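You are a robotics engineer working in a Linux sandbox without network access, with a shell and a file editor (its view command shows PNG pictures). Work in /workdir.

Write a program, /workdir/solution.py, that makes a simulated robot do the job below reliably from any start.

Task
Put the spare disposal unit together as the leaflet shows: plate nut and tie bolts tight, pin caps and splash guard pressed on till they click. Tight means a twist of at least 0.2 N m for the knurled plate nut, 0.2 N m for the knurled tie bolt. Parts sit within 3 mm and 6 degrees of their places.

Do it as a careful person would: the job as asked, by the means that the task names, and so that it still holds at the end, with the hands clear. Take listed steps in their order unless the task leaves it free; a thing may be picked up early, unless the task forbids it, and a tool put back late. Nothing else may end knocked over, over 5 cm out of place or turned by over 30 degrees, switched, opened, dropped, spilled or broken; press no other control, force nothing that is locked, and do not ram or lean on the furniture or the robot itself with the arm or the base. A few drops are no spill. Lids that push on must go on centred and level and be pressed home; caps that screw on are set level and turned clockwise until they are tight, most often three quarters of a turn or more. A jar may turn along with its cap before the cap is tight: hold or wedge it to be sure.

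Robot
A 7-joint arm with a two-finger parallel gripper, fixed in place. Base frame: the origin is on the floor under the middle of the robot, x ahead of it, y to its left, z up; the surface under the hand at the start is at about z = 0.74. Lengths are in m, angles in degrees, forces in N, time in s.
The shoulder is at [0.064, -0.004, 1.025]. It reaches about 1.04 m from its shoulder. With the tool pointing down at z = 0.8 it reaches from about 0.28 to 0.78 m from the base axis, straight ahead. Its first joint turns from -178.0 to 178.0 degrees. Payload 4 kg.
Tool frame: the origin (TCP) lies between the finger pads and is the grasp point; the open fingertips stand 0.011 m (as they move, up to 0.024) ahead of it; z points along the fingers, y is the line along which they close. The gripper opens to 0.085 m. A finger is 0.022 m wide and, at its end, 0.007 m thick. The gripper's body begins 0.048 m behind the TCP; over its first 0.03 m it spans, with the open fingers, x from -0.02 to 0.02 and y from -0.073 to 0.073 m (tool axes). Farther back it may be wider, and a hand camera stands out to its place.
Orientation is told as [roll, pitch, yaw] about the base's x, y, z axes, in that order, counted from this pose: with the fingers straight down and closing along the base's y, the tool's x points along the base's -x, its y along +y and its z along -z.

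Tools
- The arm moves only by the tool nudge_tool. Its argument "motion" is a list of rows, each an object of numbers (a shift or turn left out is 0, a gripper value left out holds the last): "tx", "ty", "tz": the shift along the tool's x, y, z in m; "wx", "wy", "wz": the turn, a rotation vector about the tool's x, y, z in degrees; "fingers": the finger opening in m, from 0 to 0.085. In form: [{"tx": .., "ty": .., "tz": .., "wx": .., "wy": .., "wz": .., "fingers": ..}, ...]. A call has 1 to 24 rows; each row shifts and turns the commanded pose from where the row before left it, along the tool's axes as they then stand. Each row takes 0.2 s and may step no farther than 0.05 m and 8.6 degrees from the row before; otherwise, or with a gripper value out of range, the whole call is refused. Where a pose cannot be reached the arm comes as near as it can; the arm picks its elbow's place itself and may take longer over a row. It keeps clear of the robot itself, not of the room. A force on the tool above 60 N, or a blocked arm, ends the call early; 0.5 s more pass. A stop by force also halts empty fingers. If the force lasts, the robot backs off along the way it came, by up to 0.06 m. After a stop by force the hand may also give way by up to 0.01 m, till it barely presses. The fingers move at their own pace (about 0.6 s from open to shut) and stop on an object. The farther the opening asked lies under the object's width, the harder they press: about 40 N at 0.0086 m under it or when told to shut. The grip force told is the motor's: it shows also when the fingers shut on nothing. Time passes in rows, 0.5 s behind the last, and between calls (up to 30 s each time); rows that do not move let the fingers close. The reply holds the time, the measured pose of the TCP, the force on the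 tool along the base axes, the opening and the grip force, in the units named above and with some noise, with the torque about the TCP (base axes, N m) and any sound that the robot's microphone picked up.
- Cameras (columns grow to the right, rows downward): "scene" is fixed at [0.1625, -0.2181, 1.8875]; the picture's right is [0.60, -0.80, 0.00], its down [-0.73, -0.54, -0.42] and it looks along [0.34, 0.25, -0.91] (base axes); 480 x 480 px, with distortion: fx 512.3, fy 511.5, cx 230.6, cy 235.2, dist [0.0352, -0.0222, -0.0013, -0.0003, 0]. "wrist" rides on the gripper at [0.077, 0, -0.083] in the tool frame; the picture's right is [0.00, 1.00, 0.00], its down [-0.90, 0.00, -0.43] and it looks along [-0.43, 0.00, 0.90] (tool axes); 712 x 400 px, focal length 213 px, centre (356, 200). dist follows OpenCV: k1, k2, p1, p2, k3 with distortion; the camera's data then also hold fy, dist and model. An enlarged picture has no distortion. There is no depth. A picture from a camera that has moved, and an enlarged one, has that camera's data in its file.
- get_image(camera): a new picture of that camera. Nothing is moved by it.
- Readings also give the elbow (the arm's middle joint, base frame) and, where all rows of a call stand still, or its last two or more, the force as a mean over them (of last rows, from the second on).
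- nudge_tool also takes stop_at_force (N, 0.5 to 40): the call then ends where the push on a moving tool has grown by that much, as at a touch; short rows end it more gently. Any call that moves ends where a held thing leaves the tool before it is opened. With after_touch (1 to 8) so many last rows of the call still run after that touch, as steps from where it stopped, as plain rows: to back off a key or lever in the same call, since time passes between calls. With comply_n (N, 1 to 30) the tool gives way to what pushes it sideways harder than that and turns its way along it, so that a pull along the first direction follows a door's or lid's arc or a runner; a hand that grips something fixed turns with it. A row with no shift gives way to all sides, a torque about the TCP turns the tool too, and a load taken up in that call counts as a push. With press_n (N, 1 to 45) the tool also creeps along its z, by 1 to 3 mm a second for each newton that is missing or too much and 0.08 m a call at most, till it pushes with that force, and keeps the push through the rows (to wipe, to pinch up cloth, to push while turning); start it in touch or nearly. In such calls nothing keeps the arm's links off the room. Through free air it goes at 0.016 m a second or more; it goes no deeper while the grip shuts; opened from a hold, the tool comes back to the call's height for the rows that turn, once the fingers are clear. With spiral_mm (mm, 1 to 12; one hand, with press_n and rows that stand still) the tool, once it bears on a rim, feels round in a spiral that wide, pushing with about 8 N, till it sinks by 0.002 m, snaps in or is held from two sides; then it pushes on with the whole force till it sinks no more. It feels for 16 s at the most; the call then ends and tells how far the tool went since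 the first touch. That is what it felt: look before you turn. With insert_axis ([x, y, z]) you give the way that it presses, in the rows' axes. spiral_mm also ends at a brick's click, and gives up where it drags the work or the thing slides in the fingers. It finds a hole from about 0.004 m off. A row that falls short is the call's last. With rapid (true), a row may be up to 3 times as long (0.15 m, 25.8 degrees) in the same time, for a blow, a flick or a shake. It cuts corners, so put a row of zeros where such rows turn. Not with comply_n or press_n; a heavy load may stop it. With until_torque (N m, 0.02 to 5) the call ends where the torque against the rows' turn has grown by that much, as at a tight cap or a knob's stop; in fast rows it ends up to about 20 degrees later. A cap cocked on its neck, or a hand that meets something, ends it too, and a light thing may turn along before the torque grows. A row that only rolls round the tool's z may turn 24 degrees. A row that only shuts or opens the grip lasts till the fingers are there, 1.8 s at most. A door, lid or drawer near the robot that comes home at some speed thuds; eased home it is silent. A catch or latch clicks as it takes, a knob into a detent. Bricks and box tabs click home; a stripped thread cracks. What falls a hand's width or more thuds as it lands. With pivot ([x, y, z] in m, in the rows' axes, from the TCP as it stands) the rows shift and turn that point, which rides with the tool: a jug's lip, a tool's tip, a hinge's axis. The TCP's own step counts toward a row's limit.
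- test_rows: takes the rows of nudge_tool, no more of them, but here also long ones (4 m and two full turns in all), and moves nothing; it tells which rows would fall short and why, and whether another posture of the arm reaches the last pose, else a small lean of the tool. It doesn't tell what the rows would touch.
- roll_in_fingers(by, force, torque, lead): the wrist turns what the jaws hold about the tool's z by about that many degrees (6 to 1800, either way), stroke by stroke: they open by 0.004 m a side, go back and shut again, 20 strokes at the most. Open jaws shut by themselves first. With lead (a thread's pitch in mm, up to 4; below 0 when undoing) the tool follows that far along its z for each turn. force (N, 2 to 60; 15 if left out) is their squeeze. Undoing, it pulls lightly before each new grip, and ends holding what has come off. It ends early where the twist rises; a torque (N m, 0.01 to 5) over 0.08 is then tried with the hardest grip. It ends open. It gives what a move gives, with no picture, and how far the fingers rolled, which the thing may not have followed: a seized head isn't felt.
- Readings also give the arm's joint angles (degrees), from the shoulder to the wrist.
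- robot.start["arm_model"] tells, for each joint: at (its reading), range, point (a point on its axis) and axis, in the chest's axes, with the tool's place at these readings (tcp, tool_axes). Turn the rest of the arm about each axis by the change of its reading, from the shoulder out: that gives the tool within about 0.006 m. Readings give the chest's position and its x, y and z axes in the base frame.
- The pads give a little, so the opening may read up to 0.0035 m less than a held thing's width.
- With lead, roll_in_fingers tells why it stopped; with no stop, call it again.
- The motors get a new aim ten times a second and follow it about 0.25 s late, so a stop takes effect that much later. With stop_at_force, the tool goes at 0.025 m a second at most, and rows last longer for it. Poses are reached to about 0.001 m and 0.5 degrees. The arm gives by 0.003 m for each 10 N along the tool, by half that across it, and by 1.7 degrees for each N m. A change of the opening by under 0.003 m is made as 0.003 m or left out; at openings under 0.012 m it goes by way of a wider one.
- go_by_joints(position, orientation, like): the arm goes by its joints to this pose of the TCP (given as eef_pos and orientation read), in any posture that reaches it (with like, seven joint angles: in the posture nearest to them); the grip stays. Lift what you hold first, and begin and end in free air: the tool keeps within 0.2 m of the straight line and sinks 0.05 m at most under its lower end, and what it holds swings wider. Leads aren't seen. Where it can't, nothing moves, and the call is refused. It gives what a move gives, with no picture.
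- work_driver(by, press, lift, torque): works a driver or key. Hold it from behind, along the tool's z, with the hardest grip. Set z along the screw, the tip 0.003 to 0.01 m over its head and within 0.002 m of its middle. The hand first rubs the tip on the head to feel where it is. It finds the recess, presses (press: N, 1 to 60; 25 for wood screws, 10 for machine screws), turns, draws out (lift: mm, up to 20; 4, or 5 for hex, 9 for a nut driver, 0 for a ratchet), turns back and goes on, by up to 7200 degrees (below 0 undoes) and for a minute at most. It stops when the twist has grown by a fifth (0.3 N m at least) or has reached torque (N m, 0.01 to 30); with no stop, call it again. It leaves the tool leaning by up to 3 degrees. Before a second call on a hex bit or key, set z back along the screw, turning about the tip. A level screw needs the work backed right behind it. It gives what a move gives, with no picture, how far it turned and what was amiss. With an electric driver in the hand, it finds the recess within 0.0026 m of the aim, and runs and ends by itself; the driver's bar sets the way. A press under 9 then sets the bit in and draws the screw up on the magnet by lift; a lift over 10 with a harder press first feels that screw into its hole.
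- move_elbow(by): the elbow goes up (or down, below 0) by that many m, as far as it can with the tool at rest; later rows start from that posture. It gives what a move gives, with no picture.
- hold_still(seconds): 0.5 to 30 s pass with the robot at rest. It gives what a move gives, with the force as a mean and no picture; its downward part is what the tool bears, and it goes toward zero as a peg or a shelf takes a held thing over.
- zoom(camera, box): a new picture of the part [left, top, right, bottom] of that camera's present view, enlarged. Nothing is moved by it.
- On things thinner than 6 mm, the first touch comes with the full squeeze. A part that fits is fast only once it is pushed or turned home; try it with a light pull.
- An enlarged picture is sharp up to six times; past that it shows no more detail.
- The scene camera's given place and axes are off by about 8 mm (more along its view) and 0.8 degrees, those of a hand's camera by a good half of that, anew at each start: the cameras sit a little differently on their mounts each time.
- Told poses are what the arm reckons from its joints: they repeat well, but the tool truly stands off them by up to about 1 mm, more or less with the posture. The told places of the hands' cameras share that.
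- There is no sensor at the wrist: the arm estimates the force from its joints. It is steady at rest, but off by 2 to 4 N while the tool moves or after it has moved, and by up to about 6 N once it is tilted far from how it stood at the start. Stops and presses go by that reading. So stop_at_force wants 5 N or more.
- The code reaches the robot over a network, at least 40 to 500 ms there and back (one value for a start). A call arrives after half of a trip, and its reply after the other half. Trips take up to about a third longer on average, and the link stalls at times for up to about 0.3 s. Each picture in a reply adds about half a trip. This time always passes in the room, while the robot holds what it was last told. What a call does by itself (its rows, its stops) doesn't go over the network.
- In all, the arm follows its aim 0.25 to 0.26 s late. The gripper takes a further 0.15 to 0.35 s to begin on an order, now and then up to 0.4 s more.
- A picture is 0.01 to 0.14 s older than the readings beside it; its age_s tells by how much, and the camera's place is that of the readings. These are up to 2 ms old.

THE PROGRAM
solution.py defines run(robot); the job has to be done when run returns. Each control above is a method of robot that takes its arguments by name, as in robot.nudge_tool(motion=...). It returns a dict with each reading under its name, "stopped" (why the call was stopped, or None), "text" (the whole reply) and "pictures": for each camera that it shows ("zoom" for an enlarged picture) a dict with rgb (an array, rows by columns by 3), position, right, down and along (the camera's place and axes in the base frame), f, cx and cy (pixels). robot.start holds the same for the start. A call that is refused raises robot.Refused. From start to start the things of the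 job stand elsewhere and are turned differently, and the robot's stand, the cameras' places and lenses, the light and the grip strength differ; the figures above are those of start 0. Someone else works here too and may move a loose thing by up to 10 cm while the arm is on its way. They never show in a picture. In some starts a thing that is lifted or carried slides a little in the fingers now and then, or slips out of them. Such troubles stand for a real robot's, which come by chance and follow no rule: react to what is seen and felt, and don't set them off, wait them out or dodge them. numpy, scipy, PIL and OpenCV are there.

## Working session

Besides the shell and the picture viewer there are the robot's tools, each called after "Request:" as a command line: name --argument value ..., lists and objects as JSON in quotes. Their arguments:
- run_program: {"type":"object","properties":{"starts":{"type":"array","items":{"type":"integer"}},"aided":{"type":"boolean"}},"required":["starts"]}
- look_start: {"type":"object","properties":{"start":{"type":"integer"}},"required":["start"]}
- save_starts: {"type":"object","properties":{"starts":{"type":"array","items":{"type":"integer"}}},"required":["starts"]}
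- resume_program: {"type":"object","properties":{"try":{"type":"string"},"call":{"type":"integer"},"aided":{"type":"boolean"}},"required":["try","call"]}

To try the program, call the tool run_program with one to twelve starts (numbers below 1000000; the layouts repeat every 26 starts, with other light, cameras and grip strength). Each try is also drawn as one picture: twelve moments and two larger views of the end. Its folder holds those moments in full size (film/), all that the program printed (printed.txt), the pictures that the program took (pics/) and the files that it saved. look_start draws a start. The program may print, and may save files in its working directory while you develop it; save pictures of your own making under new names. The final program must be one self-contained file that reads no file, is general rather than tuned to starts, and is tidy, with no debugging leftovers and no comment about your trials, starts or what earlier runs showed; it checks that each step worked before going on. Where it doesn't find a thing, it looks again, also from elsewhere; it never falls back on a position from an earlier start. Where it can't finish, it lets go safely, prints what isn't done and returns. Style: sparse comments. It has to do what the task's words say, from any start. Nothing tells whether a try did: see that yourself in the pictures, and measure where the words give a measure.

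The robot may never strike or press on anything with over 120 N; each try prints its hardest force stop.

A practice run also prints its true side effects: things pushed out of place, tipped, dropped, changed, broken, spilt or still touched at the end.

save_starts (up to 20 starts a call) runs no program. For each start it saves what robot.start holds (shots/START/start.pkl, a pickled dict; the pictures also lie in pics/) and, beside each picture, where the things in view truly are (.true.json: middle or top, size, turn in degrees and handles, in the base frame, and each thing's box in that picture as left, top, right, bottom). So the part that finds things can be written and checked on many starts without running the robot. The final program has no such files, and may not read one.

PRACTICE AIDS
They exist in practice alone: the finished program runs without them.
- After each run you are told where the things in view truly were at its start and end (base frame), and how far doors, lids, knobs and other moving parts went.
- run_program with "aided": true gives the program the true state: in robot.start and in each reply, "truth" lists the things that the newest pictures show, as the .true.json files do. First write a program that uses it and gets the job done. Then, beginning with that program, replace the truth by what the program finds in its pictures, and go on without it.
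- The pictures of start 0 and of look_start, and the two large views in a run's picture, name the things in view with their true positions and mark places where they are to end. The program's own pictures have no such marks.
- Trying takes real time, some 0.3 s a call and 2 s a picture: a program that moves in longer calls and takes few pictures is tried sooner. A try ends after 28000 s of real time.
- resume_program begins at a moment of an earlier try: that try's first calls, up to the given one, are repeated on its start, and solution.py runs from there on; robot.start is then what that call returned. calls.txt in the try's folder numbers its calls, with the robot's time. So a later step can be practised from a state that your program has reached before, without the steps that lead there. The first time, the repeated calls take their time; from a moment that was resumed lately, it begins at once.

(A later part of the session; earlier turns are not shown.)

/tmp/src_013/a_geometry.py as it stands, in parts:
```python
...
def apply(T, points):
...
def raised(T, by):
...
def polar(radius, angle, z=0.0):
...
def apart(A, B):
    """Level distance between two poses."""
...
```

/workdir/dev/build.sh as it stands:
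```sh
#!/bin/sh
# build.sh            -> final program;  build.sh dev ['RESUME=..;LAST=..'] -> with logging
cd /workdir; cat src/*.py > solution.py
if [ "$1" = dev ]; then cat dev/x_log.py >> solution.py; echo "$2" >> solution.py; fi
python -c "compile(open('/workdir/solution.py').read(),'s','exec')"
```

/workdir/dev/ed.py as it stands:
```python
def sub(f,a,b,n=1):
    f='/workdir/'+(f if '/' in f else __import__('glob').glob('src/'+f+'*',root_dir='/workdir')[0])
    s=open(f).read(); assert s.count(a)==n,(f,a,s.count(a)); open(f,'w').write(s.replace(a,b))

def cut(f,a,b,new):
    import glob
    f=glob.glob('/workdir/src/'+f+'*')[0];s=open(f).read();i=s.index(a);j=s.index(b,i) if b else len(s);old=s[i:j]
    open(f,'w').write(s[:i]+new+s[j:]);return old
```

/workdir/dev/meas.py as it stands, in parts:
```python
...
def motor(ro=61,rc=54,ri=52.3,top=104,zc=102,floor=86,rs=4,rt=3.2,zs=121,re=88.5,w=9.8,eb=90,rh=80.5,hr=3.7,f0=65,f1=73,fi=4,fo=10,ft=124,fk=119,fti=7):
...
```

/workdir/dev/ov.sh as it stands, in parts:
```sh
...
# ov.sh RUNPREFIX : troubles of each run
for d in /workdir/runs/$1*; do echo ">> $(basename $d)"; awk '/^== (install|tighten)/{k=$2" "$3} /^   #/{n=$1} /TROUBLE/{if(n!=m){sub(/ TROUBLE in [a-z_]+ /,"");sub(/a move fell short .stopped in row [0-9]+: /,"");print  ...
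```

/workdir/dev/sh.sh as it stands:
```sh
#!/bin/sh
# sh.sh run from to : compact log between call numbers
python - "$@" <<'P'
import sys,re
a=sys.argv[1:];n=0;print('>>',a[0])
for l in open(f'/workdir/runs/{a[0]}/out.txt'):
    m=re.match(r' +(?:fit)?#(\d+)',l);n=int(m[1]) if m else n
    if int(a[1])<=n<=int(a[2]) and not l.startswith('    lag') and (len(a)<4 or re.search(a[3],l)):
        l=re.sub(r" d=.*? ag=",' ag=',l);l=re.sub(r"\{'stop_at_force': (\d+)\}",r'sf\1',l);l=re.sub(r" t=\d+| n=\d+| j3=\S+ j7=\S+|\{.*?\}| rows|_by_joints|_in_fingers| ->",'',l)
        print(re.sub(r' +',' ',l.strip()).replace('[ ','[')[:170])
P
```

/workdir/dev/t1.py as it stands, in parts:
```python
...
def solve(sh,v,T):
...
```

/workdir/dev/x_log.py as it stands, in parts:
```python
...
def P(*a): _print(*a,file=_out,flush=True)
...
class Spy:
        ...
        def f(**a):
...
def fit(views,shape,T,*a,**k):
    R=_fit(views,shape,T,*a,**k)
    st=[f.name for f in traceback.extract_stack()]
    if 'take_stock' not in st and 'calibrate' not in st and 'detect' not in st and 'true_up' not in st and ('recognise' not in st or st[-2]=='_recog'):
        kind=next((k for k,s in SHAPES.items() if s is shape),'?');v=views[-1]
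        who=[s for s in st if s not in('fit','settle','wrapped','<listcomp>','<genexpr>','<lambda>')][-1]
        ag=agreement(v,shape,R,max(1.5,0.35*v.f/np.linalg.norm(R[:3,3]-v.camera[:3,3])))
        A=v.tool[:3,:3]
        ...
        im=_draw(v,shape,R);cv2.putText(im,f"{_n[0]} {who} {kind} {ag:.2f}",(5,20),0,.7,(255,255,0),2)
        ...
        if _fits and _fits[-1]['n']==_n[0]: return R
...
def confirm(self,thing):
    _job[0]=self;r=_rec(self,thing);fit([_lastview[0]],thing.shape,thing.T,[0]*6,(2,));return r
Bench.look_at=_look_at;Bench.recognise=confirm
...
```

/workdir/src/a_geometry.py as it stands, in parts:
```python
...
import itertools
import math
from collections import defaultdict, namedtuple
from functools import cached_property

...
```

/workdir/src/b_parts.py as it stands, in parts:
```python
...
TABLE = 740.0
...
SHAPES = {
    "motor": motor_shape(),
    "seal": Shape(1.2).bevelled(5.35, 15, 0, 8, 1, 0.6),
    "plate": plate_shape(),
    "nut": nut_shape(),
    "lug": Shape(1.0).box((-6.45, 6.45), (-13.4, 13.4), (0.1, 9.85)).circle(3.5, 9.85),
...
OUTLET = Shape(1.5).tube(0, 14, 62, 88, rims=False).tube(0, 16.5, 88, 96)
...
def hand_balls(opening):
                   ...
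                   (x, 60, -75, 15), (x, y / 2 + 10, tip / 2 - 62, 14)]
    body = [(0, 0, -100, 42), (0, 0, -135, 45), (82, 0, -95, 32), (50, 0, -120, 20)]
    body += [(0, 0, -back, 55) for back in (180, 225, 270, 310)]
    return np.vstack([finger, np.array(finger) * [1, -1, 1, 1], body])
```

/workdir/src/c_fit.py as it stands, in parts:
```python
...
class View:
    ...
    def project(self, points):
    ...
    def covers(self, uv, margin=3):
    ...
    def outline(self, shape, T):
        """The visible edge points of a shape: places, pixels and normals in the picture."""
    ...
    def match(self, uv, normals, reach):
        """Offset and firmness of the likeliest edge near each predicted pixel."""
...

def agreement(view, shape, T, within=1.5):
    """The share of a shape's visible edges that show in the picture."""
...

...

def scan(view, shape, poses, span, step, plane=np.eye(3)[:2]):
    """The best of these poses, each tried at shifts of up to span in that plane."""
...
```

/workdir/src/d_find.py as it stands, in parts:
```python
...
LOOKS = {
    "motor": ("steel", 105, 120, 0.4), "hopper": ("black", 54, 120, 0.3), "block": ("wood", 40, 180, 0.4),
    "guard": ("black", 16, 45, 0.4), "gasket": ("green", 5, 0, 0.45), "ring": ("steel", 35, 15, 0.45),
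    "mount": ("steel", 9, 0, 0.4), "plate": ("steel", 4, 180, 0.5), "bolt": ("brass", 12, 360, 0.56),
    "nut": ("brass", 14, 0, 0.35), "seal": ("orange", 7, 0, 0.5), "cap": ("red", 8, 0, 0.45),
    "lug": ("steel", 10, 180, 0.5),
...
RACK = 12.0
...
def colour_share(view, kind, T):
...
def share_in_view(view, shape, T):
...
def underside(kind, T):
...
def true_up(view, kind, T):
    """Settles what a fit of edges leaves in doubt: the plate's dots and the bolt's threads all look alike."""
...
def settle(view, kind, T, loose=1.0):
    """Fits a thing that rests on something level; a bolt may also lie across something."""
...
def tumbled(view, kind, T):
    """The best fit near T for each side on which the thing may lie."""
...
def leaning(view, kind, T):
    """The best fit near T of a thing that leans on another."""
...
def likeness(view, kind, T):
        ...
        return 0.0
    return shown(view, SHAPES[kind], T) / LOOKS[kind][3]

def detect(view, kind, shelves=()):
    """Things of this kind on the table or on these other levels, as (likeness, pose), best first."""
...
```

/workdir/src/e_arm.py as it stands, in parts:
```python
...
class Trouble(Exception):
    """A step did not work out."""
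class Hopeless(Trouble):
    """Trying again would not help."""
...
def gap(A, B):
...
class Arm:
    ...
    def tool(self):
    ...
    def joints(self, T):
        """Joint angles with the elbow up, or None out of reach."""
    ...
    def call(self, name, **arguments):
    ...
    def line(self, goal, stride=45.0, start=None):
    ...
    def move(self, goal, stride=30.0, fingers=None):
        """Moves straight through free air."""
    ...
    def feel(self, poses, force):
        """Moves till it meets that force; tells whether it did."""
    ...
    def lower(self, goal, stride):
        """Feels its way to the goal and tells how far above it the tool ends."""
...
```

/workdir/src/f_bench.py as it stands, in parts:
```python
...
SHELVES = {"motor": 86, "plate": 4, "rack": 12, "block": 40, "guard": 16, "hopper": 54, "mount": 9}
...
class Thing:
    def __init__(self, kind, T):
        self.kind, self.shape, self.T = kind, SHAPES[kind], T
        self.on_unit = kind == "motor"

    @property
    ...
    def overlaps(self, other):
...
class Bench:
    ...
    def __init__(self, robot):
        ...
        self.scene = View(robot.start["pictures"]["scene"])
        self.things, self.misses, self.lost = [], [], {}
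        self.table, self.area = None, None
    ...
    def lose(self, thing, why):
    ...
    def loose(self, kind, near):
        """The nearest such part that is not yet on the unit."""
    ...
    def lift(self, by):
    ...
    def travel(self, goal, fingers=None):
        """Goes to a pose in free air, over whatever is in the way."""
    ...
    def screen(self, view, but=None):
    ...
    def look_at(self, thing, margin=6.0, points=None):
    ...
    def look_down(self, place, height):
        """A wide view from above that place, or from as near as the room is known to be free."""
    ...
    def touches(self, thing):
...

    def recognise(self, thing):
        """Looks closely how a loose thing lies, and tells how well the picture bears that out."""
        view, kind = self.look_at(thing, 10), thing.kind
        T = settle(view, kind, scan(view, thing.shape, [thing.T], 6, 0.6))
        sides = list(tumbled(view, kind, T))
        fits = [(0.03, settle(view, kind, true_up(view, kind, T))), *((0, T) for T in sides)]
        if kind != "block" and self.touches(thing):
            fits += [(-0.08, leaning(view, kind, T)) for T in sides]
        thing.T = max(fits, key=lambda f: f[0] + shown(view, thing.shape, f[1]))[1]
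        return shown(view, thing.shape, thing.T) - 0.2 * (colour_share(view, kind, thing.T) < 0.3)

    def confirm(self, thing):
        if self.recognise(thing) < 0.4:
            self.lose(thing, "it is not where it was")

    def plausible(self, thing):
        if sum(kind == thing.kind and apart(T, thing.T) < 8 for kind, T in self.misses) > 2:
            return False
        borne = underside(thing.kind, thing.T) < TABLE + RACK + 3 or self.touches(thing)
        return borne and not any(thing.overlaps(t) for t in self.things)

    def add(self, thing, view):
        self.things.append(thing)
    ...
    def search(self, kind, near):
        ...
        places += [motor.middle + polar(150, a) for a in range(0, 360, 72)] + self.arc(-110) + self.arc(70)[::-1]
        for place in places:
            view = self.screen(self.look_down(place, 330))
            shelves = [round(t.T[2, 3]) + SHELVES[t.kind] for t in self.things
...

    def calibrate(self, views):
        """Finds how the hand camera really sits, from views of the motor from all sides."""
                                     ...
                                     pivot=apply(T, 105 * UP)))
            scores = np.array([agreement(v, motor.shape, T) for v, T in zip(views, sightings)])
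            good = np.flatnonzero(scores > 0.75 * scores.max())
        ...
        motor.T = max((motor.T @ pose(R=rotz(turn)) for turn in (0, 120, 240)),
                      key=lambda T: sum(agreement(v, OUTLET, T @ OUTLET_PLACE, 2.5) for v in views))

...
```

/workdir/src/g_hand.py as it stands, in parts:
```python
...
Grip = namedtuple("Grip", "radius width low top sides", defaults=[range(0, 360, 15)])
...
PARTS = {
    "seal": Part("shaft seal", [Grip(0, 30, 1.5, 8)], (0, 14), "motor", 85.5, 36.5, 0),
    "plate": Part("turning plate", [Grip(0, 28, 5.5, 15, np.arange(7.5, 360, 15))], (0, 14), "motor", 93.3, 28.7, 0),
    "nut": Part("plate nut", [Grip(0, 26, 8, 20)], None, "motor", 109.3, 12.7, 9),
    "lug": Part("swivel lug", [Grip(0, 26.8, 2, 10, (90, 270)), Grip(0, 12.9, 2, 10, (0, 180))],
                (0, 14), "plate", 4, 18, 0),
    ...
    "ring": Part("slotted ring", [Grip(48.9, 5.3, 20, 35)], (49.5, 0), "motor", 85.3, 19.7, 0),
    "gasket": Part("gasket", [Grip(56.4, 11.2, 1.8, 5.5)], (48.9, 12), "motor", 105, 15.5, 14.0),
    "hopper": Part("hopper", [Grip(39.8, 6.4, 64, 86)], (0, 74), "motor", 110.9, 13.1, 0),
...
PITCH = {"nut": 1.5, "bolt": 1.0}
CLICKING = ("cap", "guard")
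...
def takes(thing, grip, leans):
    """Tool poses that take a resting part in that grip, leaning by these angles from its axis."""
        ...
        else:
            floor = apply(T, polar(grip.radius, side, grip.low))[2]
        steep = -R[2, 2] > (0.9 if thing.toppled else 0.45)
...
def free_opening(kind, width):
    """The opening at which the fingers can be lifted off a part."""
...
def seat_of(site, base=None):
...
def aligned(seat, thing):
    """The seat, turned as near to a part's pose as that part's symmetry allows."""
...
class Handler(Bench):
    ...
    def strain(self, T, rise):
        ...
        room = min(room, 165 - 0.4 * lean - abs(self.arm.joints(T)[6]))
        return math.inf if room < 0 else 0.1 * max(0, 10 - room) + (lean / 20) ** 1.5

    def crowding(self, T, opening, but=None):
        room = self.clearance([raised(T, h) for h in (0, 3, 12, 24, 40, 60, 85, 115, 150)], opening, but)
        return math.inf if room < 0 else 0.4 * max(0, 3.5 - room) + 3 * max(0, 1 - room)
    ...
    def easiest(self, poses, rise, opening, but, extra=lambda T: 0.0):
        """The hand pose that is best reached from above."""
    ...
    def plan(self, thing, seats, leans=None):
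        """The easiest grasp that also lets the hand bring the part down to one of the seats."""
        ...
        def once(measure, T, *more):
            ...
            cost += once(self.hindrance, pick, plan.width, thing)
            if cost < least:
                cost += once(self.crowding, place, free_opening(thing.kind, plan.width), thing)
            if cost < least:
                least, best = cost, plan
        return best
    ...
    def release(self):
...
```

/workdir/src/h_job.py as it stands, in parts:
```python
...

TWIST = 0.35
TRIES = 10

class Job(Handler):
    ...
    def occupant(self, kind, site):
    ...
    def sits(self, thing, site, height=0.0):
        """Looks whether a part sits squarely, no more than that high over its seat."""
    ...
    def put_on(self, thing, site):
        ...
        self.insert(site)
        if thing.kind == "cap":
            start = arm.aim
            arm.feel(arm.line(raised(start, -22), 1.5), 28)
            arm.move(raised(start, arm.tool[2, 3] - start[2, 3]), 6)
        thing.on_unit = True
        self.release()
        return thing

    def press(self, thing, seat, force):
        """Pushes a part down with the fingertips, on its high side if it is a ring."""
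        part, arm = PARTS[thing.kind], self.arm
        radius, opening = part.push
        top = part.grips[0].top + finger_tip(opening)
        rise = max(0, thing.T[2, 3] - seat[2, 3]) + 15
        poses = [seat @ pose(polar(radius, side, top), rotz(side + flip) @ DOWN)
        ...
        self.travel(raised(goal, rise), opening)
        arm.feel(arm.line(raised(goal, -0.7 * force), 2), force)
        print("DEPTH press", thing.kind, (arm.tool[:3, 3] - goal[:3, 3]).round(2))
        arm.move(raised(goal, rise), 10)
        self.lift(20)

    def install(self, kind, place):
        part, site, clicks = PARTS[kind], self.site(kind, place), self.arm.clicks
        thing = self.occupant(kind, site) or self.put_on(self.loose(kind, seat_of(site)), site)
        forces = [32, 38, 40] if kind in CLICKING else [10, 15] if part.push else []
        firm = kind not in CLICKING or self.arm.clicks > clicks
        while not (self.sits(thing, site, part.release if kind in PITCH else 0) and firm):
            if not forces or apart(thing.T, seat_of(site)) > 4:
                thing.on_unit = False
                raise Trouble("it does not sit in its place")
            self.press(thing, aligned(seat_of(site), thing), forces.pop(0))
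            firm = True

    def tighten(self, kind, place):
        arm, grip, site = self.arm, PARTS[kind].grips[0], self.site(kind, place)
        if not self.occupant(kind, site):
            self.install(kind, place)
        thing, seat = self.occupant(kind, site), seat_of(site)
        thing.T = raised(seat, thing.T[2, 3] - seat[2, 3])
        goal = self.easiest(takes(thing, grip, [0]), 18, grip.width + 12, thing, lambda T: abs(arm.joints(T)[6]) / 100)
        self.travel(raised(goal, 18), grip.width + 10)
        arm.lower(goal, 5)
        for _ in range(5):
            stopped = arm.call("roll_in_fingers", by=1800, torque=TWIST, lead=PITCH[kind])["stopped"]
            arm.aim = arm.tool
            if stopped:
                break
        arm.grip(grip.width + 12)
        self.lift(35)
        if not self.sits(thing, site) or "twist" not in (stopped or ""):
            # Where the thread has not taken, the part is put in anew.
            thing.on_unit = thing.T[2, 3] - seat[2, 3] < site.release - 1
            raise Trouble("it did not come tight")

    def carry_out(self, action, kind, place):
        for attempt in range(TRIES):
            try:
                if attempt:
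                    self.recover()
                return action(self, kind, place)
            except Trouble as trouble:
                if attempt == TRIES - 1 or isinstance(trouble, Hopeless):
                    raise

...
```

```bash
cd /workdir/runs && grep -h "stop_at_force': \(28\|32\|38\|40\)" 01[0-8]*/out.txt | sed -E "s/.*stop_at_force': ([0-9]+).* F(\[[^]]*\]) w=([^ ]*).*j7=[-0-9]+ (.*)/\1 \4/" | sed -E 's/row [0-9]+//' | sort | uniq -c; cd ../dev; ./sh.sh 018_start18 490 515 'plan|DEPTH|TROUB|fit' | uniq -w8; ./sh.sh 018_start18 556 590 'plan|DEPTH|TROUB|fit|roll|==' | uniq -w8 | cut -c1-260; grep -h "#56[0-9].*roll" ../runs/018_start18/out.txt | cut -c1-420
```

```text
      1 28  
      1 28   
      4 28 heard: snap 
      3 28 heard: snap  snap
     13 28 heard: snap| stopped in  (force) STOP snap
      1 28 stopped in  (force) STOP 
      9 32   
      2 32 heard: snap  snap
      1 32 heard: snap| stopped in  (force) STOP snap
      1 32 stopped in  (force) STOP 
>> 018_start18
fit#491 confirm bolt [546.73 444.85 742.68] tilt 82.6 yaw 177.9 ag=0.76 err=[1.1 0.4 0.3]
plan bolt [546.73 444.85 742.68] tilt 82.6 yaw 177.9 pick lean 23 q=[56. 52. 0. 85. 34. 36. -84.] place lean 60 q=[94. 38. 0. 126. 106. 54. 18.] 0.1s
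fit#496 confirm bolt [546.37 445.57 742.55] tilt 82.6 yaw 178.2 ag=0.77 err=[0.8 1. 0.2]
fit#505 check_grasp bolt [281.28 490.4 948.46] tilt 1.2 yaw 29.2 ag=0.81 err=[-0.5 1.3 0.4]
fit#507 check_grasp bolt [281.04 491.61 911.08] tilt 0.5 yaw 27.8 ag=0.79 err=[-1.4 1.7 0.1]
fit#508 sight hopper [336.23 549.61 850.29] tilt 0.3 yaw 75.7 ag=0.42 err=[18.9 -16.3 -0.9]
DEPTH bolt [-0.79 0.41 11.97]
TROUBLE in install the hand has no room there
>> 018_start18
#556 roll [413.2 527.9 939.2] F[-0.3, 2.9, -0.2] w=37.7/0 fingers rolled: 900.0| strokes: 6
#557 roll [412.9 527.9 936.4] F[1.0, 0.6, 0.4] w=37.7/0 fingers rolled: 890.0| strokes: 6
#558 roll [413.3 527.8 935.3] F[-0.6, 1.2, 1.1] w=37.7/0 fingers rolled: 444.0| strokes: 5| stopped: the twist at the wrist rose to the torque asked for STOP
fit#561 inspect bolt [413.32 527.49 835.23] tilt 0.3 yaw -44.5 ag=0.51 err=[0.3 0.7 0.2]
== tighten bolt (call 561, real 1560)
#566 roll [314.5 625.6 939.9] F[-0.3, 1.7, -1.9] w=37.7/0 fingers rolled: 870.0| strokes: 6
#567 roll [314.3 625.7 937.7] F[-0.1, 0.4, -0.4] w=37.7/0 fingers rolled: 900.0| strokes: 6
#568 roll [314.1 626.3 936.4] F[1.7, -0.1, -1.3] w=37.7/0 fingers rolled: 289.0| strokes: 4| stopped: it turns too hard, or the strokes slip, at about 0.26 N m STOP
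fit#571 inspect bolt [315.15 625.72 836.19] tilt 0.3 yaw -44.5 ag=0.56 err=[0.2 0.5 0.2]
TROUBLE in tighten it did not come tight
== recover (call 571, real 1831)
== tighten bolt (call 573, real 1833)
#578 roll [314.8 625.7 936.2] F[0.7, 4.3, 0.8] w=37.7/0 fingers rolled: 17.0| strokes: 2| stopped: the twist at the wrist rose to the torque asked for STOP
fit#581 inspect bolt [315.74 626.12 837.26] tilt 0.1 yaw -44.5 ag=0.62 err=[0.7 1.2 1.3]
== tighten bolt (call 581, real 1867)
#587 roll [279.7 492. 939.6] F[0.5, 0.7, -0.1] w=37.7/0 fingers rolled: 910.0| strokes: 6
#588 roll [279.5 491.5 936.6] F[1.0, 0.9, -1.1] w=37.7/0 fingers rolled: 900.0| strokes: 6
#589 roll [279.5 492. 935.7] F[-0.3, 0.8, 0.0] w=37.7/0 fingers rolled: 322.0| strokes: 4| stopped: the twist at the wrist rose to the torque asked for STOP
   #566 t=1460 roll_in_fingers {'by': 1800, 'torque': 0.35, 'lead': 1.0} -> [314.5 625.6 939.9] F[-0.3, 1.7, -1.9] w=37.7/0 j3=18 j7=-153 fingers rolled: 870.0| strokes: 6  
   #567 t=1532 roll_in_fingers {'by': 1800, 'torque': 0.35, 'lead': 1.0} -> [314.3 625.7 937.7] F[-0.1, 0.4, -0.4] w=37.7/0 j3=16 j7=-154 fingers rolled: 900.0| strokes: 6  
   #568 t=1577 roll_in_fingers {'by': 1800, 'torque': 0.35, 'lead': 1.0} -> [314.1 626.3 936.4] F[1.7, -0.1, -1.3] w=37.7/0 j3=10 j7=-111 fingers rolled: 289.0| strokes: 4| stopped: it turns too hard, or the strokes slip, at about 0.26 N m STOP 
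```

```bash
cd /workdir/runs && grep "stop_at_force': \(28\)" 01[0-8]*/out.txt | grep -v snap | cut -c1-150; cd ../dev; ./sh.sh 018_start18 507 516 | uniq -w8 | cut -c1-170;  ./sh.sh 018_start0 436 440 | uniq -w8 | cut -c1-170
```

```text
012_start0/out.txt:   #349 t=961 17 rows {'stop_at_force': 28} -> [507.4 180.  952.8] F[-1.8, -1.2, 21.2] w=28.3/24 j3=-2 j7=8  
013_start9/out.txt:   #199 t=536 15 rows {'stop_at_force': 28} -> [625.9  82.  870.8] F[-3.7, -0.9, 3.6] w=13.5/25 j3=0 j7=81 stopped in row 15 (force
014_start0/out.txt:   #217 t=536 15 rows {'stop_at_force': 28} -> [553.  132.7 863.1] F[-4.8, -2.9, 19.6] w=14.0/32 j3=1 j7=-102   
>> 018_start18
fit#507 check_grasp bolt [281.04 491.61 911.08] tilt 0.5 yaw 27.8 ag=0.79 err=[-1.4 1.7 0.1]
fit#508 sight hopper [336.23 549.61 850.29] tilt 0.3 yaw 75.7 ag=0.42 err=[18.9 -16.3 -0.9]
#509 2 [265.4 482.7 968. ] F[0.4, 3.0, -1.3] w=5.5/30
#510 6 sf8 [264.7 483. 956.7] F[0.2, -0.1, -1.3] w=5.5/31
#511 22 sf8 [264.9 483.3 926.2] F[0.7, 2.3, 0.1] w=5.5/31 stopped in row 19 (force) STOP
#512 6 sf13 [264.4 483.3 926.3] F[0.4, 2.3, 0.0] w=5.5/31 stopped in row 5 (force) STOP
DEPTH bolt [-0.79 0.41 11.97]
#513 6 [264.7 483.6 973.9] F[0.0, 0.8, -1.5] w=5.5/31
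TROUBLE in install the hand has no room there
== recover (call 513, real 1210)
#514 4 [265.1 484.1 1009.8] F[-0.3, 0.3, -0.5] w=5.5/31
== set_down (call 514, real 1212)
#515 3 [265. 483.8 1044.5] F[-0.5, 0.5, -0.5] w=5.5/31
#516 go [249.6 494.7 994.9] F[0.7, 2.7, -1.6] w=5.5/31
>> 018_start0
#436 2 f=74.0 [558.4 143.8 996.9] F[1.1, 1.1, 0.5] w=74.7/0
#437 go [524.5 151.1 993.1] F[0.7, 0.0, 2.2] w=74.7/0
#438 2 [524.6 151. 973.2] F[1.4, 1.1, 2.3] w=74.7/0
#439 20 sf32 [525.6 150.5 956.6] F[0.4, -0.3, 6.2] w=74.0/1 heard: snap| stopped in row 20 (force) STOP snap
DEPTH press guard [1.04 -0.16 -0.27]
#440 3 [524.6 150.6 971.4] F[1.1, 1.2, 0.9] w=74.4/0
```

```bash
cd /workdir/runs && grep -h "roll_in" 0*/out.txt | grep -o "stopped.*" | sort | uniq -c; grep -h "stopped" 0*/out.txt | grep -v roll_in | grep "^   #" | grep -o "stopped.*" | sed -E 's/[0-9.]+/N/g' | cut -c1-150 | sort | uniq -c
```

```text
      1 stopped: it turns too hard, or the strokes slip, at about 0.26 N m STOP 
      2 stopped: the jaws are shut, and hold nothing STOP
      1 stopped: the jaws are shut, and hold nothing STOP 
      3 stopped: the twist at the wrist rose to the torque asked for STOP
     30 stopped: the twist at the wrist rose to the torque asked for STOP 
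      1 stopped: the twist at the wrist rose to the torque asked for STOP ['fingers rolled', 'strokes']
      6 stopped in row N (force) STOP
     70 stopped in row N (force) STOP 
      1 stopped in row N (force) STOP ["joints allow a turn about the tool's z of", 'stopped in row N']
     14 stopped in row N (force) STOP snap
      7 stopped in row N: the arm was blocked (hand on something outside); the commanded pose is now the measured one STOP 
      2 stopped in row N: the force on the tool changed by as much as was asked; the commanded pose now lies on the row's line, as far along as the tool got S
      2 stopped in row N: the force on the tool passed its limit at N N (the readings are from after the stop); the commanded pose is now the measured one STO
     19 stopped in row N: the held thing left the tool; the commanded pose is now the measured one STOP 
      2 stopped in row N: the held thing left the tool; the commanded pose is now the measured one STOP thud
      1 stopped: the held thing left the tool; the commanded pose is now the measured one STOP
      3 stopped: the held thing left the tool; the commanded pose is now the measured one STOP thud
```

```bash
cd /workdir/dev && cat > /tmp/e.py <<'E'
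from ed import sub,cut
sub('a_','import math\n','import math\nimport re\n')
sub('b_','''    body = [(0, 0, -100, 42), (0, 0, -135, 45), (82, 0, -95, 32), (50, 0, -120, 20)]
    body += [(0, 0, -back, 55) for back in (180, 225, 270, 310)]
    return np.vstack([finger, np.array(finger) * [1, -1, 1, 1], body])
''','''    body = [(0, 0, -100, 42), (0, 0, -135, 45), *((*polar(31, a, -93), 13) for a in range(0, 360, 45))]
    body += [(0, 0, -back, 55) for back in (180, 225, 270, 310)]
    plug = [(-45, -8, -93, 16), (-45, 8, -93, 16), (-43, 0, -118, 23)]
    cameras = [(82, 0, -95, 30), (50, 0, -110, 22), *((58, side, -152, 24) for side in (-28, 0, 28))]
    return np.vstack([finger, np.array(finger) * [1, -1, 1, 1], body, plug, cameras])
''')
cut('c_','def agreement(','def scan(','''def edges_seen(view, shape, T, within=None):
    """The normals of a shape's visible edges, and how firmly each shows within so many pixels or a third of a mm."""
    within = within or max(1.5, 0.35 * view.f / np.linalg.norm(T[:3, 3] - view.camera[:3, 3]))
    _, uv, normals = view.outline(shape, T)
    if len(uv) < 12:
        return normals, np.zeros(len(uv))
    offsets, firm = view.match(uv, normals, math.ceil(within))
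    return normals, firm * (np.abs(offsets) < within)


def shown(view, shape, T, within=None):
    """The share of a shape's visible edges that show in the picture."""
    seen = edges_seen(view, shape, T, within)[1]
    return float(seen.sum()) / max(len(seen), 60)


def evidence(view, shape, T):
    """As shown, but low unless the edges of every direction show."""
    normals, seen = edges_seen(view, shape, T)
    shares = np.linalg.solve(normals.T @ normals + np.eye(2), normals.T @ (normals * seen[:, None]))
    return min(seen.sum() / max(len(seen), 60), np.linalg.eigvals(shares).real.min() + 0.1)


''')
sub('d_','return shown(view, SHAPES[kind], T) / LOOKS[kind][3]','return evidence(view, SHAPES[kind], T) / LOOKS[kind][3]')
sub('f_','agreement(v, motor.shape, T)','shown(v, motor.shape, T, 1.5)')
sub('f_','agreement(v, OUTLET','shown(v, OUTLET')
sub('dev/x_log.py','agreement(v,shape,R,max(1.5,0.35*v.f/np.linalg.norm(R[:3,3]-v.camera[:3,3])))','shown(v,shape,R)')
sub('dev/x_log.py',"[0]*6,(2,));return r","[0]*6,(2,));P(f'   sure {r:.2f}');return r")
sub('f_','        self.on_unit = kind == "motor"\n','        self.on_unit, self.clicked = kind == "motor", False\n')
sub('f_','self.things, self.misses, self.lost = [], [], {}','self.things, self.misses, self.mishaps, self.lost = [], [], [], {}')
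cut('f_','    def recognise(','    def add(','''    def recognise(self, thing):
        """Looks closely how a loose thing lies, and tells how well the picture bears that out."""
        view, kind, shape = self.look_at(thing, 10), thing.kind, thing.shape
        T = settle(view, kind, scan(view, shape, [thing.T], 6, 0.6))
        sides = list(tumbled(view, kind, T))
        fits = [(0.03, settle(view, kind, true_up(view, kind, T))), *((0, T) for T in sides)]
        if kind != "block" and self.touches(thing):
            fits += [(-0.08, leaning(view, kind, T)) for T in sides]
        fits = [(evidence(view, shape, T) * min(1, share_in_view(view, shape, T) / 0.65), bonus, T) for bonus, T in fits]
        score, _, thing.T = max(fits, key=lambda f: f[0] + f[1])
        # Many things look a little like the plain, grey lug.
        return score - 0.15 * (kind == "lug") - 0.2 * (colour_share(view, kind, thing.T) < 0.3)

    def confirm(self, thing):
        if self.recognise(thing) < 0.4:
            self.lose(thing, "it is not where it was")

    def plausible(self, thing):
        borne = underside(thing.kind, thing.T) < TABLE + RACK + 3 or self.touches(thing)
        return borne and not any(thing.overlaps(t) for t in self.things)

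''')
cut('f_','        for place in places:\n            view = self.screen(self.look_down(place, 330))','    def calibrate','''        doubtful = []
        for place in places:
            view = self.screen(self.look_down(place, 330))
            shelves = [round(t.T[2, 3]) + SHELVES[t.kind] for t in self.things
                       if t.kind in SHELVES and view.covers(view.project(t.middle))]
            for thing in (Thing(kind, T) for score, T in detect(view, kind, shelves)[:4] if score > 0.55):
                if (score := self.recognise(thing)) > 0.4 and self.plausible(thing):
                    misses = sum(k == kind and apart(T, thing.T) < 8 for k, T in self.misses)
                    if score > 0.5 + 0.04 * misses:
                        return self.add(thing, view)
                    doubtful.append((score - 0.04 * misses, thing, view))
        if not doubtful:
            raise Hopeless("it was not found")
        self.add(*max(doubtful, key=lambda d: d[0])[1:])

''')
sub('g_','[Grip(56.4, 11.2, 1.8, 5.5)], (48.9, 12), "motor", 105, 15.5, 14.0),','[Grip(56.4, 11.2, -3, 5.5), Grip(56.4, 11.2, 1.5, 5.5)],\n                   (48.9, 12), "motor", 105, 15.5, 14.0),')
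sub('g_','floor = apply(T, polar(grip.radius, side, grip.low))[2]','floor = max(apply(T, polar(grip.radius, side, grip.low))[2], TABLE + 1)')
sub('g_','''        return math.inf if room < 0 else 0.1 * max(0, 10 - room) + (lean / 20) ** 1.5
''','''        mishaps = sum(apart(M, T) < 15 and abs(M[2, 3] - T[2, 3]) < 70 and gap(M, T)[1] < 40 for M in self.mishaps)
        return math.inf if room < 0 else 0.1 * max(0, 10 - room) + (lean / 20) ** 1.5 + 1.5 * mishaps
''')
sub('g_','for h in (0, 3, 12, 24, 40, 60, 85, 115, 150)]','for h in (*range(0, 50, 5), 60, 75, 95, 120, 150)]')
sub('g_','''            if cost < least:
                cost += once(self.crowding, place, free_opening(thing.kind, plan.width), thing)
''','''            if cost < least:
                openings = plan.width, free_opening(thing.kind, plan.width)
                cost += max(once(self.crowding, place, opening, thing) for opening in openings)
''')
cut('h_','        if thing.kind == "cap":\n            start','    def press','''        if thing.kind == "cap":
            start = arm.aim
            self.push(thing, raised(start, -22), 1.5, 28)
            arm.move(raised(start, arm.tool[2, 3] - start[2, 3]), 6)
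        thing.on_unit = True
        self.release()
        return thing

    def push(self, thing, goal, stride, force):
        clicks = self.arm.clicks
        self.arm.feel(self.arm.line(goal, stride), force)
        thing.clicked |= self.arm.clicks > clicks

''')
sub('h_','        arm.feel(arm.line(raised(goal, -0.7 * force), 2), force)\n','        self.push(thing, raised(goal, -0.7 * force), 2, force)\n')
sub('h_','''        arm.move(raised(goal, rise), 10)
        self.lift(20)
''','''        # Fingers that the push has splayed spring back, which stops a move as a lost load would.
        with contextlib.suppress(Trouble):
            arm.move(raised(goal, 8), 10)
        arm.move(raised(goal, rise), 10)
        self.lift(20)
''')
cut('h_','    def install(','    def carry_out','''    def install(self, kind, place):
        part, site = PARTS[kind], self.site(kind, place)
        thing = self.occupant(kind, site) or self.put_on(self.loose(kind, seat_of(site)), site)
        forces = [32, 38, 40] if kind in CLICKING else [10, 15] if part.push else []
        while not self.sits(thing, site, part.release if kind in PITCH else 0) or kind in CLICKING and not thing.clicked:
            if not forces or apart(thing.T, seat_of(site)) > 4:
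                thing.on_unit = thing.clicked
                raise Trouble("it does not sit in its place")
            self.press(thing, aligned(seat_of(site), thing), forces.pop(0))

    def screw_down(self, pitch):
        """Turns what is between the fingers till it is tight, and tells the twist that it reached."""
        arm, twists = self.arm, [0.0]
        for _ in range(7):
            stopped = arm.call("roll_in_fingers", by=1800, torque=TWIST, lead=pitch)["stopped"]
            arm.aim = arm.tool
            if stopped and "torque asked for" in stopped:
                return TWIST
            if stopped:
                twists.append(max(map(float, re.findall(r"([\\d.]+) N m", stopped)), default=0.0))
            if len(twists) > 2:
                break
        return max(twists)

    def tighten(self, kind, place):
        arm, grip, site = self.arm, PARTS[kind].grips[0], self.site(kind, place)
        if not self.occupant(kind, site):
            self.install(kind, place)
        thing, seat = self.occupant(kind, site), seat_of(site)
        thing.T = raised(seat, thing.T[2, 3] - seat[2, 3])
        goal = self.easiest(takes(thing, grip, [0]), 18, grip.width + 12, thing, lambda T: abs(arm.joints(T)[6]) / 100)
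        self.travel(raised(goal, 18), grip.width + 10)
        arm.lower(goal, 5)
        twist = self.screw_down(PITCH[kind])
        arm.grip(grip.width + 12)
        self.lift(35)
        if not self.sits(thing, site) or twist < LEAST_TWIST:
            # Where the thread has not taken, the part is put in anew.
            thing.on_unit = thing.T[2, 3] - seat[2, 3] < site.release - 1
            raise Trouble("it did not come tight")

''')
sub('h_','TWIST = 0.35\n','TWIST, LEAST_TWIST = 0.35, 0.24\n')
sub('h_','''            except Trouble as trouble:
                if attempt ==''','''            except Trouble as trouble:
                self.mishaps.append(self.arm.tool)
                if attempt ==''')
E
PYTHONPATH=. python /tmp/e.py && ./build.sh dev && grep -n "agreement" ../src/*.py *.py | cut -c1-80; cat t_plan.py; (time python t_stock.py '01[5-8]*') 2>&1 | tail -32
```

```text
t1.py:19:    sh=mk2(p);return np.mean([agreement(v,sh,T2:=fit([v],sh,T,[3,3,3,0,
t1.py:29:for f,v,T in zip(F,V,Ts): print(f['who'],f['T0'][:3,3],T[:3,3],round(ag
t2.py:20:        w=small(v,k);R=fit([w],sh,scan(w,sh,[T],3,.3),[3,3,3,0,0,0],(4,
"""Dry run of the job on a kinematic stand-in, with perfect sight."""
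import lib
from lib import *
import time,traceback
from t_find import NAMES
lib.tumbled=lambda *a:[]; lib.true_up=lambda v,k,T:T; lib.fit=lambda v,s,T,*a,**k:T; lib.scan=lambda v,s,P,*a,**k:P[0]; lib.shown=lambda *a:1.; lib.likeness=lib.colour_share=lambda *a:2.
class V:
    def __init__(s,T): s.tool=s.camera=T;s.screens=[0]
class Fake(FakeRobot):
    def __init__(s):
        super().__init__('012_start0');s.a=Arm(s);s.T=s.a.tool;s.w=85.;s.n=0;s.q=s.start['joint angles'];s.worst=99
    def rep(s,**k):
        s.n+=1;q=s.a.joints(s.T);s.q=s.q if q is None else q.tolist();s.worst=min(s.worst,s.a.room(s.T))
        return dict({'eef_pos':s.T[:3,3]/1000,'orientation':Rotation.from_matrix(s.T[:3,:3]@DOWN).as_euler('xyz',degrees=True),'grip_width':s.w/1000,'gripper_force':30,'joint angles':s.q,'stopped':None,'heard':'snap','force':[0,0,0]},**k)
    def nudge_tool(s,motion,**k):
        assert 1<=len(motion)<=24
        for r in motion:
            s.T=s.T@pose([1000*r[x] for x in('tx','ty','tz')],rot([r[x] for x in('wx','wy','wz')]));s.w=1000*r.get('fingers',s.w/1000)
            if 'fingers' in r and traceback.extract_stack()[-4].name=='pick': s.w=sys._getframe(3).f_locals['width']
        return s.rep()
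    def hold_still(s,**k): return s.rep()
    def go_by_joints(s,position,orientation,like):
        s.T=pose(1000*np.array(position),Rotation.from_euler('xyz',orientation,degrees=True).as_matrix()@DOWN);return s.rep()
    def roll_in_fingers(s,**k): return s.rep(stopped='the twist rose')
def world(n,rng,REAL):
    L=[]
    for f in glob.glob(f'/workdir/shots/{n}/pics/*.true.json'):
        j=json.load(open(f));L+=[t for t in (j if isinstance(j,list) else j['things']) if not any(t['centre']==u['centre'] for u in L)]
    by=lambda k:[t for t in L if NAMES.get(t['name'])==k]
    if n in(3,14,18): x,y,a={3:(625,0,-90),14:(398,405,-45),18:(336,548,-45)}[n];M=pose([x,y,TABLE],rotz(a))
    elif by('motor'): t=by('motor')[0];M=pose([1000*t['centre'][0],1000*t['centre'][1],TABLE],rotz(t['yaw']))@pose([-5,14,0])
    elif by('block'): t=by('block')[0];M=pose([1000*t['centre'][0],1000*t['centre'][1],TABLE],rotz(t['yaw']))@pose([-200,145,0])
    else: return None
    W=[Thing('motor',M),Thing('block',pose([*(1000*np.array(by('block')[0]['centre'][:2])),TABLE],rotz(by('block')[0]['yaw'])) if by('block') else M@pose([200,-145,0])),Thing('leaflet',M@pose([-275,170,0]))]
    real=pickle.load(open('/workdir/dev/bolts.pkl','rb')).get(n) if REAL else None
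    if real: W+=[Thing('bolt',T) for T in real]
    for k in PARTS:
        for t in by(k) if not(real and k=='bolt') else ():
            c=1000*np.array(t['centre'][:2])
            if k=='gasket': W+=[Thing('rack',pose([*c,TABLE],rotz(rng.uniform(0,180)))),Thing(k,pose([*c,TABLE+12]))];continue
            for i in range(30):
                a=rng.uniform(0,360) if k=='bolt' else t['yaw']
                T=rest(k,c+(polar(37,a)[:2] if k=='bolt' else polar(15,a+90)[:2] if k=='hopper' else 0),a,TILTS[k][0]);x=Thing(k,T)
                if min(o.clearance(np.c_[x.points,0*x.points[:,0]]) for o in W)>3: break
            W.append(x)
    for k in sorted(PARTS,key=lambda k:-SHAPES[k].ball[1]):
        while sum(t.kind==k for t in W)<COUNTS.get(k,1):
            x=Thing(k,rest(k,apply(M,[rng.uniform(-430,430),rng.uniform(-190,130),0])[:2],rng.uniform(0,360),TILTS[k][0]))
            if min(o.clearance(np.array([[*x.middle,x.shape.ball[1]]])) for o in W)>10 and np.linalg.norm(x.middle[:2])<850: W.append(x)
    return W
def one(n):
    W=world(n%20,np.random.default_rng(n),n<20)
    if W is None: return f'{n} no data'
    r=Fake();job=Job(r);job.things=W;job.camera.look=lambda *a,**k:V(r.T);log=[]
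    feet=np.vstack([t.points[t.points[:,2]<TABLE+30,:2] for t in W]);job.table=cv2.convexHull(feet.astype(np.float32));job.area=cv2.convexHull(np.vstack([feet,job.arm.shoulder[:2]]).astype(np.float32))
    lib.print=lambda *a:None;sd=job.set_down
    job.set_down=lambda R:(log.append('detour:'+job.held.kind),sd(R))
    ins=job.carry;job.carry=lambda s,e:(job.held.kind=='bolt' and log.append(f'{s.base.kind[0]}{180-tilt_of(e@inv(job.grasp)):.0f}/{job.clearance([e@inv(job.grasp)],33,job.held):.0f}'),ins(s,e))[1]
    def search(*a): raise Trouble('search')
    job.search=search;t0=time.time()
    for a,k,p in STEPS:
        t=time.time()
        try: a(job,k,p)
        except Trouble as e: log.append(f'FAIL {a.__name__} {k} {e} @{traceback.extract_tb(e.__traceback__)[-2].name} {np.round(job.lost.get(k,0))}');break
        if time.time()-t>3: log.append(f'{k}:{time.time()-t:.0f}s')
    return f'{n} calls {r.n} room {r.worst:.0f} cpu {time.time()-t0:.0f} '+' '.join(log)
if __name__=='__main__':
    from multiprocessing import Pool
    cv2.setNumThreads(1)
    for r in Pool(2).imap(one,eval(sys.argv[1])): print(r,flush=True)
015_start18 -
016_start0 44s missing []
016_start12 48s missing []
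016_start18 -
016_start19 -
017_start1 -
017_start18 -
017_start19 -
017_start38 -
017_start4 -
017_start8 -
018_start0 43s missing []
018_start12 45s missing []
018_start18 44s missing [] new lug [404. 621. 745.] gone lug [462.  87. 745.]
018_start19 37s missing ['bolt'] gone bolt [236. -19. 748.]

real	2m12.487s
user	4m20.389s
sys	0m1.203s
```

```bash
cd /workdir/dev && cat > /tmp/e.py <<'E'
from ed import sub,cut
sub('h_','''    def install(self, kind, place):
        part, site = PARTS[kind], self.site(kind, place)
''','''    def installed(self, thing, site):
        if thing.clicked:
            thing.T = aligned(seat_of(site), thing)
            return True
        return self.sits(thing, site, site.release if thing.kind in PITCH else 0) and thing.kind not in CLICKING

    def install(self, kind, place):
        part, site = PARTS[kind], self.site(kind, place)
''')
sub('h_','while not self.sits(thing, site, part.release if kind in PITCH else 0) or kind in CLICKING and not thing.clicked:','while not self.installed(thing, site):')
sub('h_','thing.on_unit = thing.clicked','thing.on_unit = False')
sub('h_','thing.clicked |= self.arm.clicks > clicks','thing.clicked = thing.kind in CLICKING and self.arm.clicks > clicks')
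sub('dev/t_plan.py',"lib.shown=lambda *a:1.;","lib.shown=lib.evidence=lib.share_in_view=lambda *a:1.;")
sub('dev/t_plan.py',"the twist rose","torque asked for")
E
PYTHONPATH=. python /tmp/e.py && ./build.sh dev && (time python t_plan.py 'range(40)') 2>&1 | cut -c1-170
```

```text
0 calls 309 room 2 cpu 17 ring:3s gasket:5s h60/6 h60/3 h60/6
1 calls 313 room 0 cpu 18 ring:3s gasket:6s h50/5 h60/8 h40/13
2 calls 347 room 0 cpu 19 detour:bolt h50/5 bolt:5s h50/4 detour:bolt h60/6
3 calls 343 room 1 cpu 20 ring:3s gasket:5s detour:bolt h60/6 bolt:4s b60/12 h0/8 h60/3
4 calls 328 room 0 cpu 17 gasket:4s h50/4 h40/5 detour:bolt h60/3 bolt:3s
5 calls 346 room 1 cpu 22 ring:3s gasket:4s detour:bolt h50/5 bolt:3s detour:bolt h50/5 bolt:3s h50/5
6 calls 195 room 5 cpu 19 ring:3s gasket:6s h50/10 FAIL install bolt it lies where the hand cannot take it @regrasp [388. -95. 748.]
7 calls 215 room 1 cpu 18 ring:3s gasket:6s h50/5 h60/5 FAIL install bolt it lies where the hand cannot take it @regrasp [1015.  299.  748.]
8 calls 321 room 2 cpu 22 ring:3s gasket:5s detour:bolt h50/5 bolt:5s h40/5 h50/8
9 calls 308 room 0 cpu 17 gasket:6s h20/9 h60/3 h60/3
10 calls 366 room 0 cpu 23 ring:3s gasket:6s b50/14 h0/13 b60/12 h0/11 detour:bolt h60/3 bolt:4s
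11 calls 330 room 3 cpu 21 ring:3s gasket:5s h60/4 detour:bolt h60/6 bolt:4s h60/3
12 calls 330 room 1 cpu 18 ring:3s gasket:6s h60/4 h50/5 b60/10 h0/13
13 calls 309 room 0 cpu 16 ring:3s gasket:5s h60/3 h50/9 h30/16
14 calls 329 room 3 cpu 19 ring:3s gasket:5s h60/3 h50/5 detour:bolt h60/3 bolt:3s
15 calls 326 room 1 cpu 17 gasket:6s h60/7 h60/3 b60/10 h0/14
16 calls 345 room 2 cpu 24 ring:3s gasket:5s b50/13 h0/8 detour:bolt h60/6 bolt:8s h60/6
17 calls 363 room 2 cpu 21 detour:lug ring:3s gasket:5s b60/12 h0/13 detour:bolt h50/5 bolt:4s h60/3
18 calls 54 room 22 cpu 2 FAIL install lug it lies where the hand cannot take it @regrasp [404. 621. 745.]
19 calls 197 room 2 cpu 17 gasket:4s h40/6 FAIL install bolt it lies where the hand cannot take it @regrasp [298. 191. 750.]
20 calls 311 room 1 cpu 18 ring:4s gasket:5s h60/6 h60/6 h60/3
21 calls 312 room 2 cpu 18 ring:3s gasket:6s h50/5 h60/3 h50/8
22 calls 347 room 0 cpu 23 gasket:3s detour:bolt h60/4 bolt:7s detour:bolt h60/3 bolt:4s h40/6
23 calls 192 room 0 cpu 20 ring:3s gasket:5s h60/6 FAIL install bolt it lies where the hand cannot take it @regrasp [ 555. -200.  748.]
24 calls 314 room 0 cpu 16 ring:3s gasket:4s h60/3 h50/4 h60/3
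25 calls 310 room 1 cpu 12 gasket:4s h50/10 h50/5 h60/3
26 calls 359 room 5 cpu 18 gasket:4s detour:bolt h60/4 detour:bolt h50/8 b60/10 h0/13
27 calls 346 room 1 cpu 17 gasket:5s detour:bolt h50/9 bolt:4s h50/5 b60/12 h0/13
28 calls 310 room 0 cpu 14 gasket:4s h60/3 h50/5 h50/5
29 calls 307 room 1 cpu 13 gasket:4s h50/5 h60/3 h40/13
30 calls 359 room 1 cpu 23 gasket:4s detour:bolt h50/10 bolt:4s detour:bolt h50/5 bolt:4s detour:bolt h60/6 bolt:3s
31 calls 322 room 0 cpu 14 gasket:4s h60/6 detour:bolt h60/6 h60/3
32 calls 310 room 2 cpu 12 gasket:4s h60/4 h50/5 h60/6
33 calls 342 room 5 cpu 17 gasket:4s detour:bolt h60/3 h60/7 detour:bolt h50/4
34 calls 312 room 1 cpu 13 gasket:4s h30/5 h60/3 h40/8
35 calls 340 room 4 cpu 17 gasket:4s detour:bolt h50/5 bolt:4s detour:bolt h50/8 h60/3
36 calls 309 room 0 cpu 12 gasket:4s h60/6 h60/3 h60/3
37 calls 345 room 7 cpu 13 detour:lug gasket:4s h50/8 h60/3 b60/10 h0/13
38 calls 54 room 22 cpu 2 FAIL install lug it lies where the hand cannot take it @regrasp [404. 621. 745.]
39 calls 332 room 1 cpu 13 gasket:3s h50/7 h60/6 detour:bolt h60/6

real	5m38.294s
user	11m8.156s
sys	0m0.322s
```

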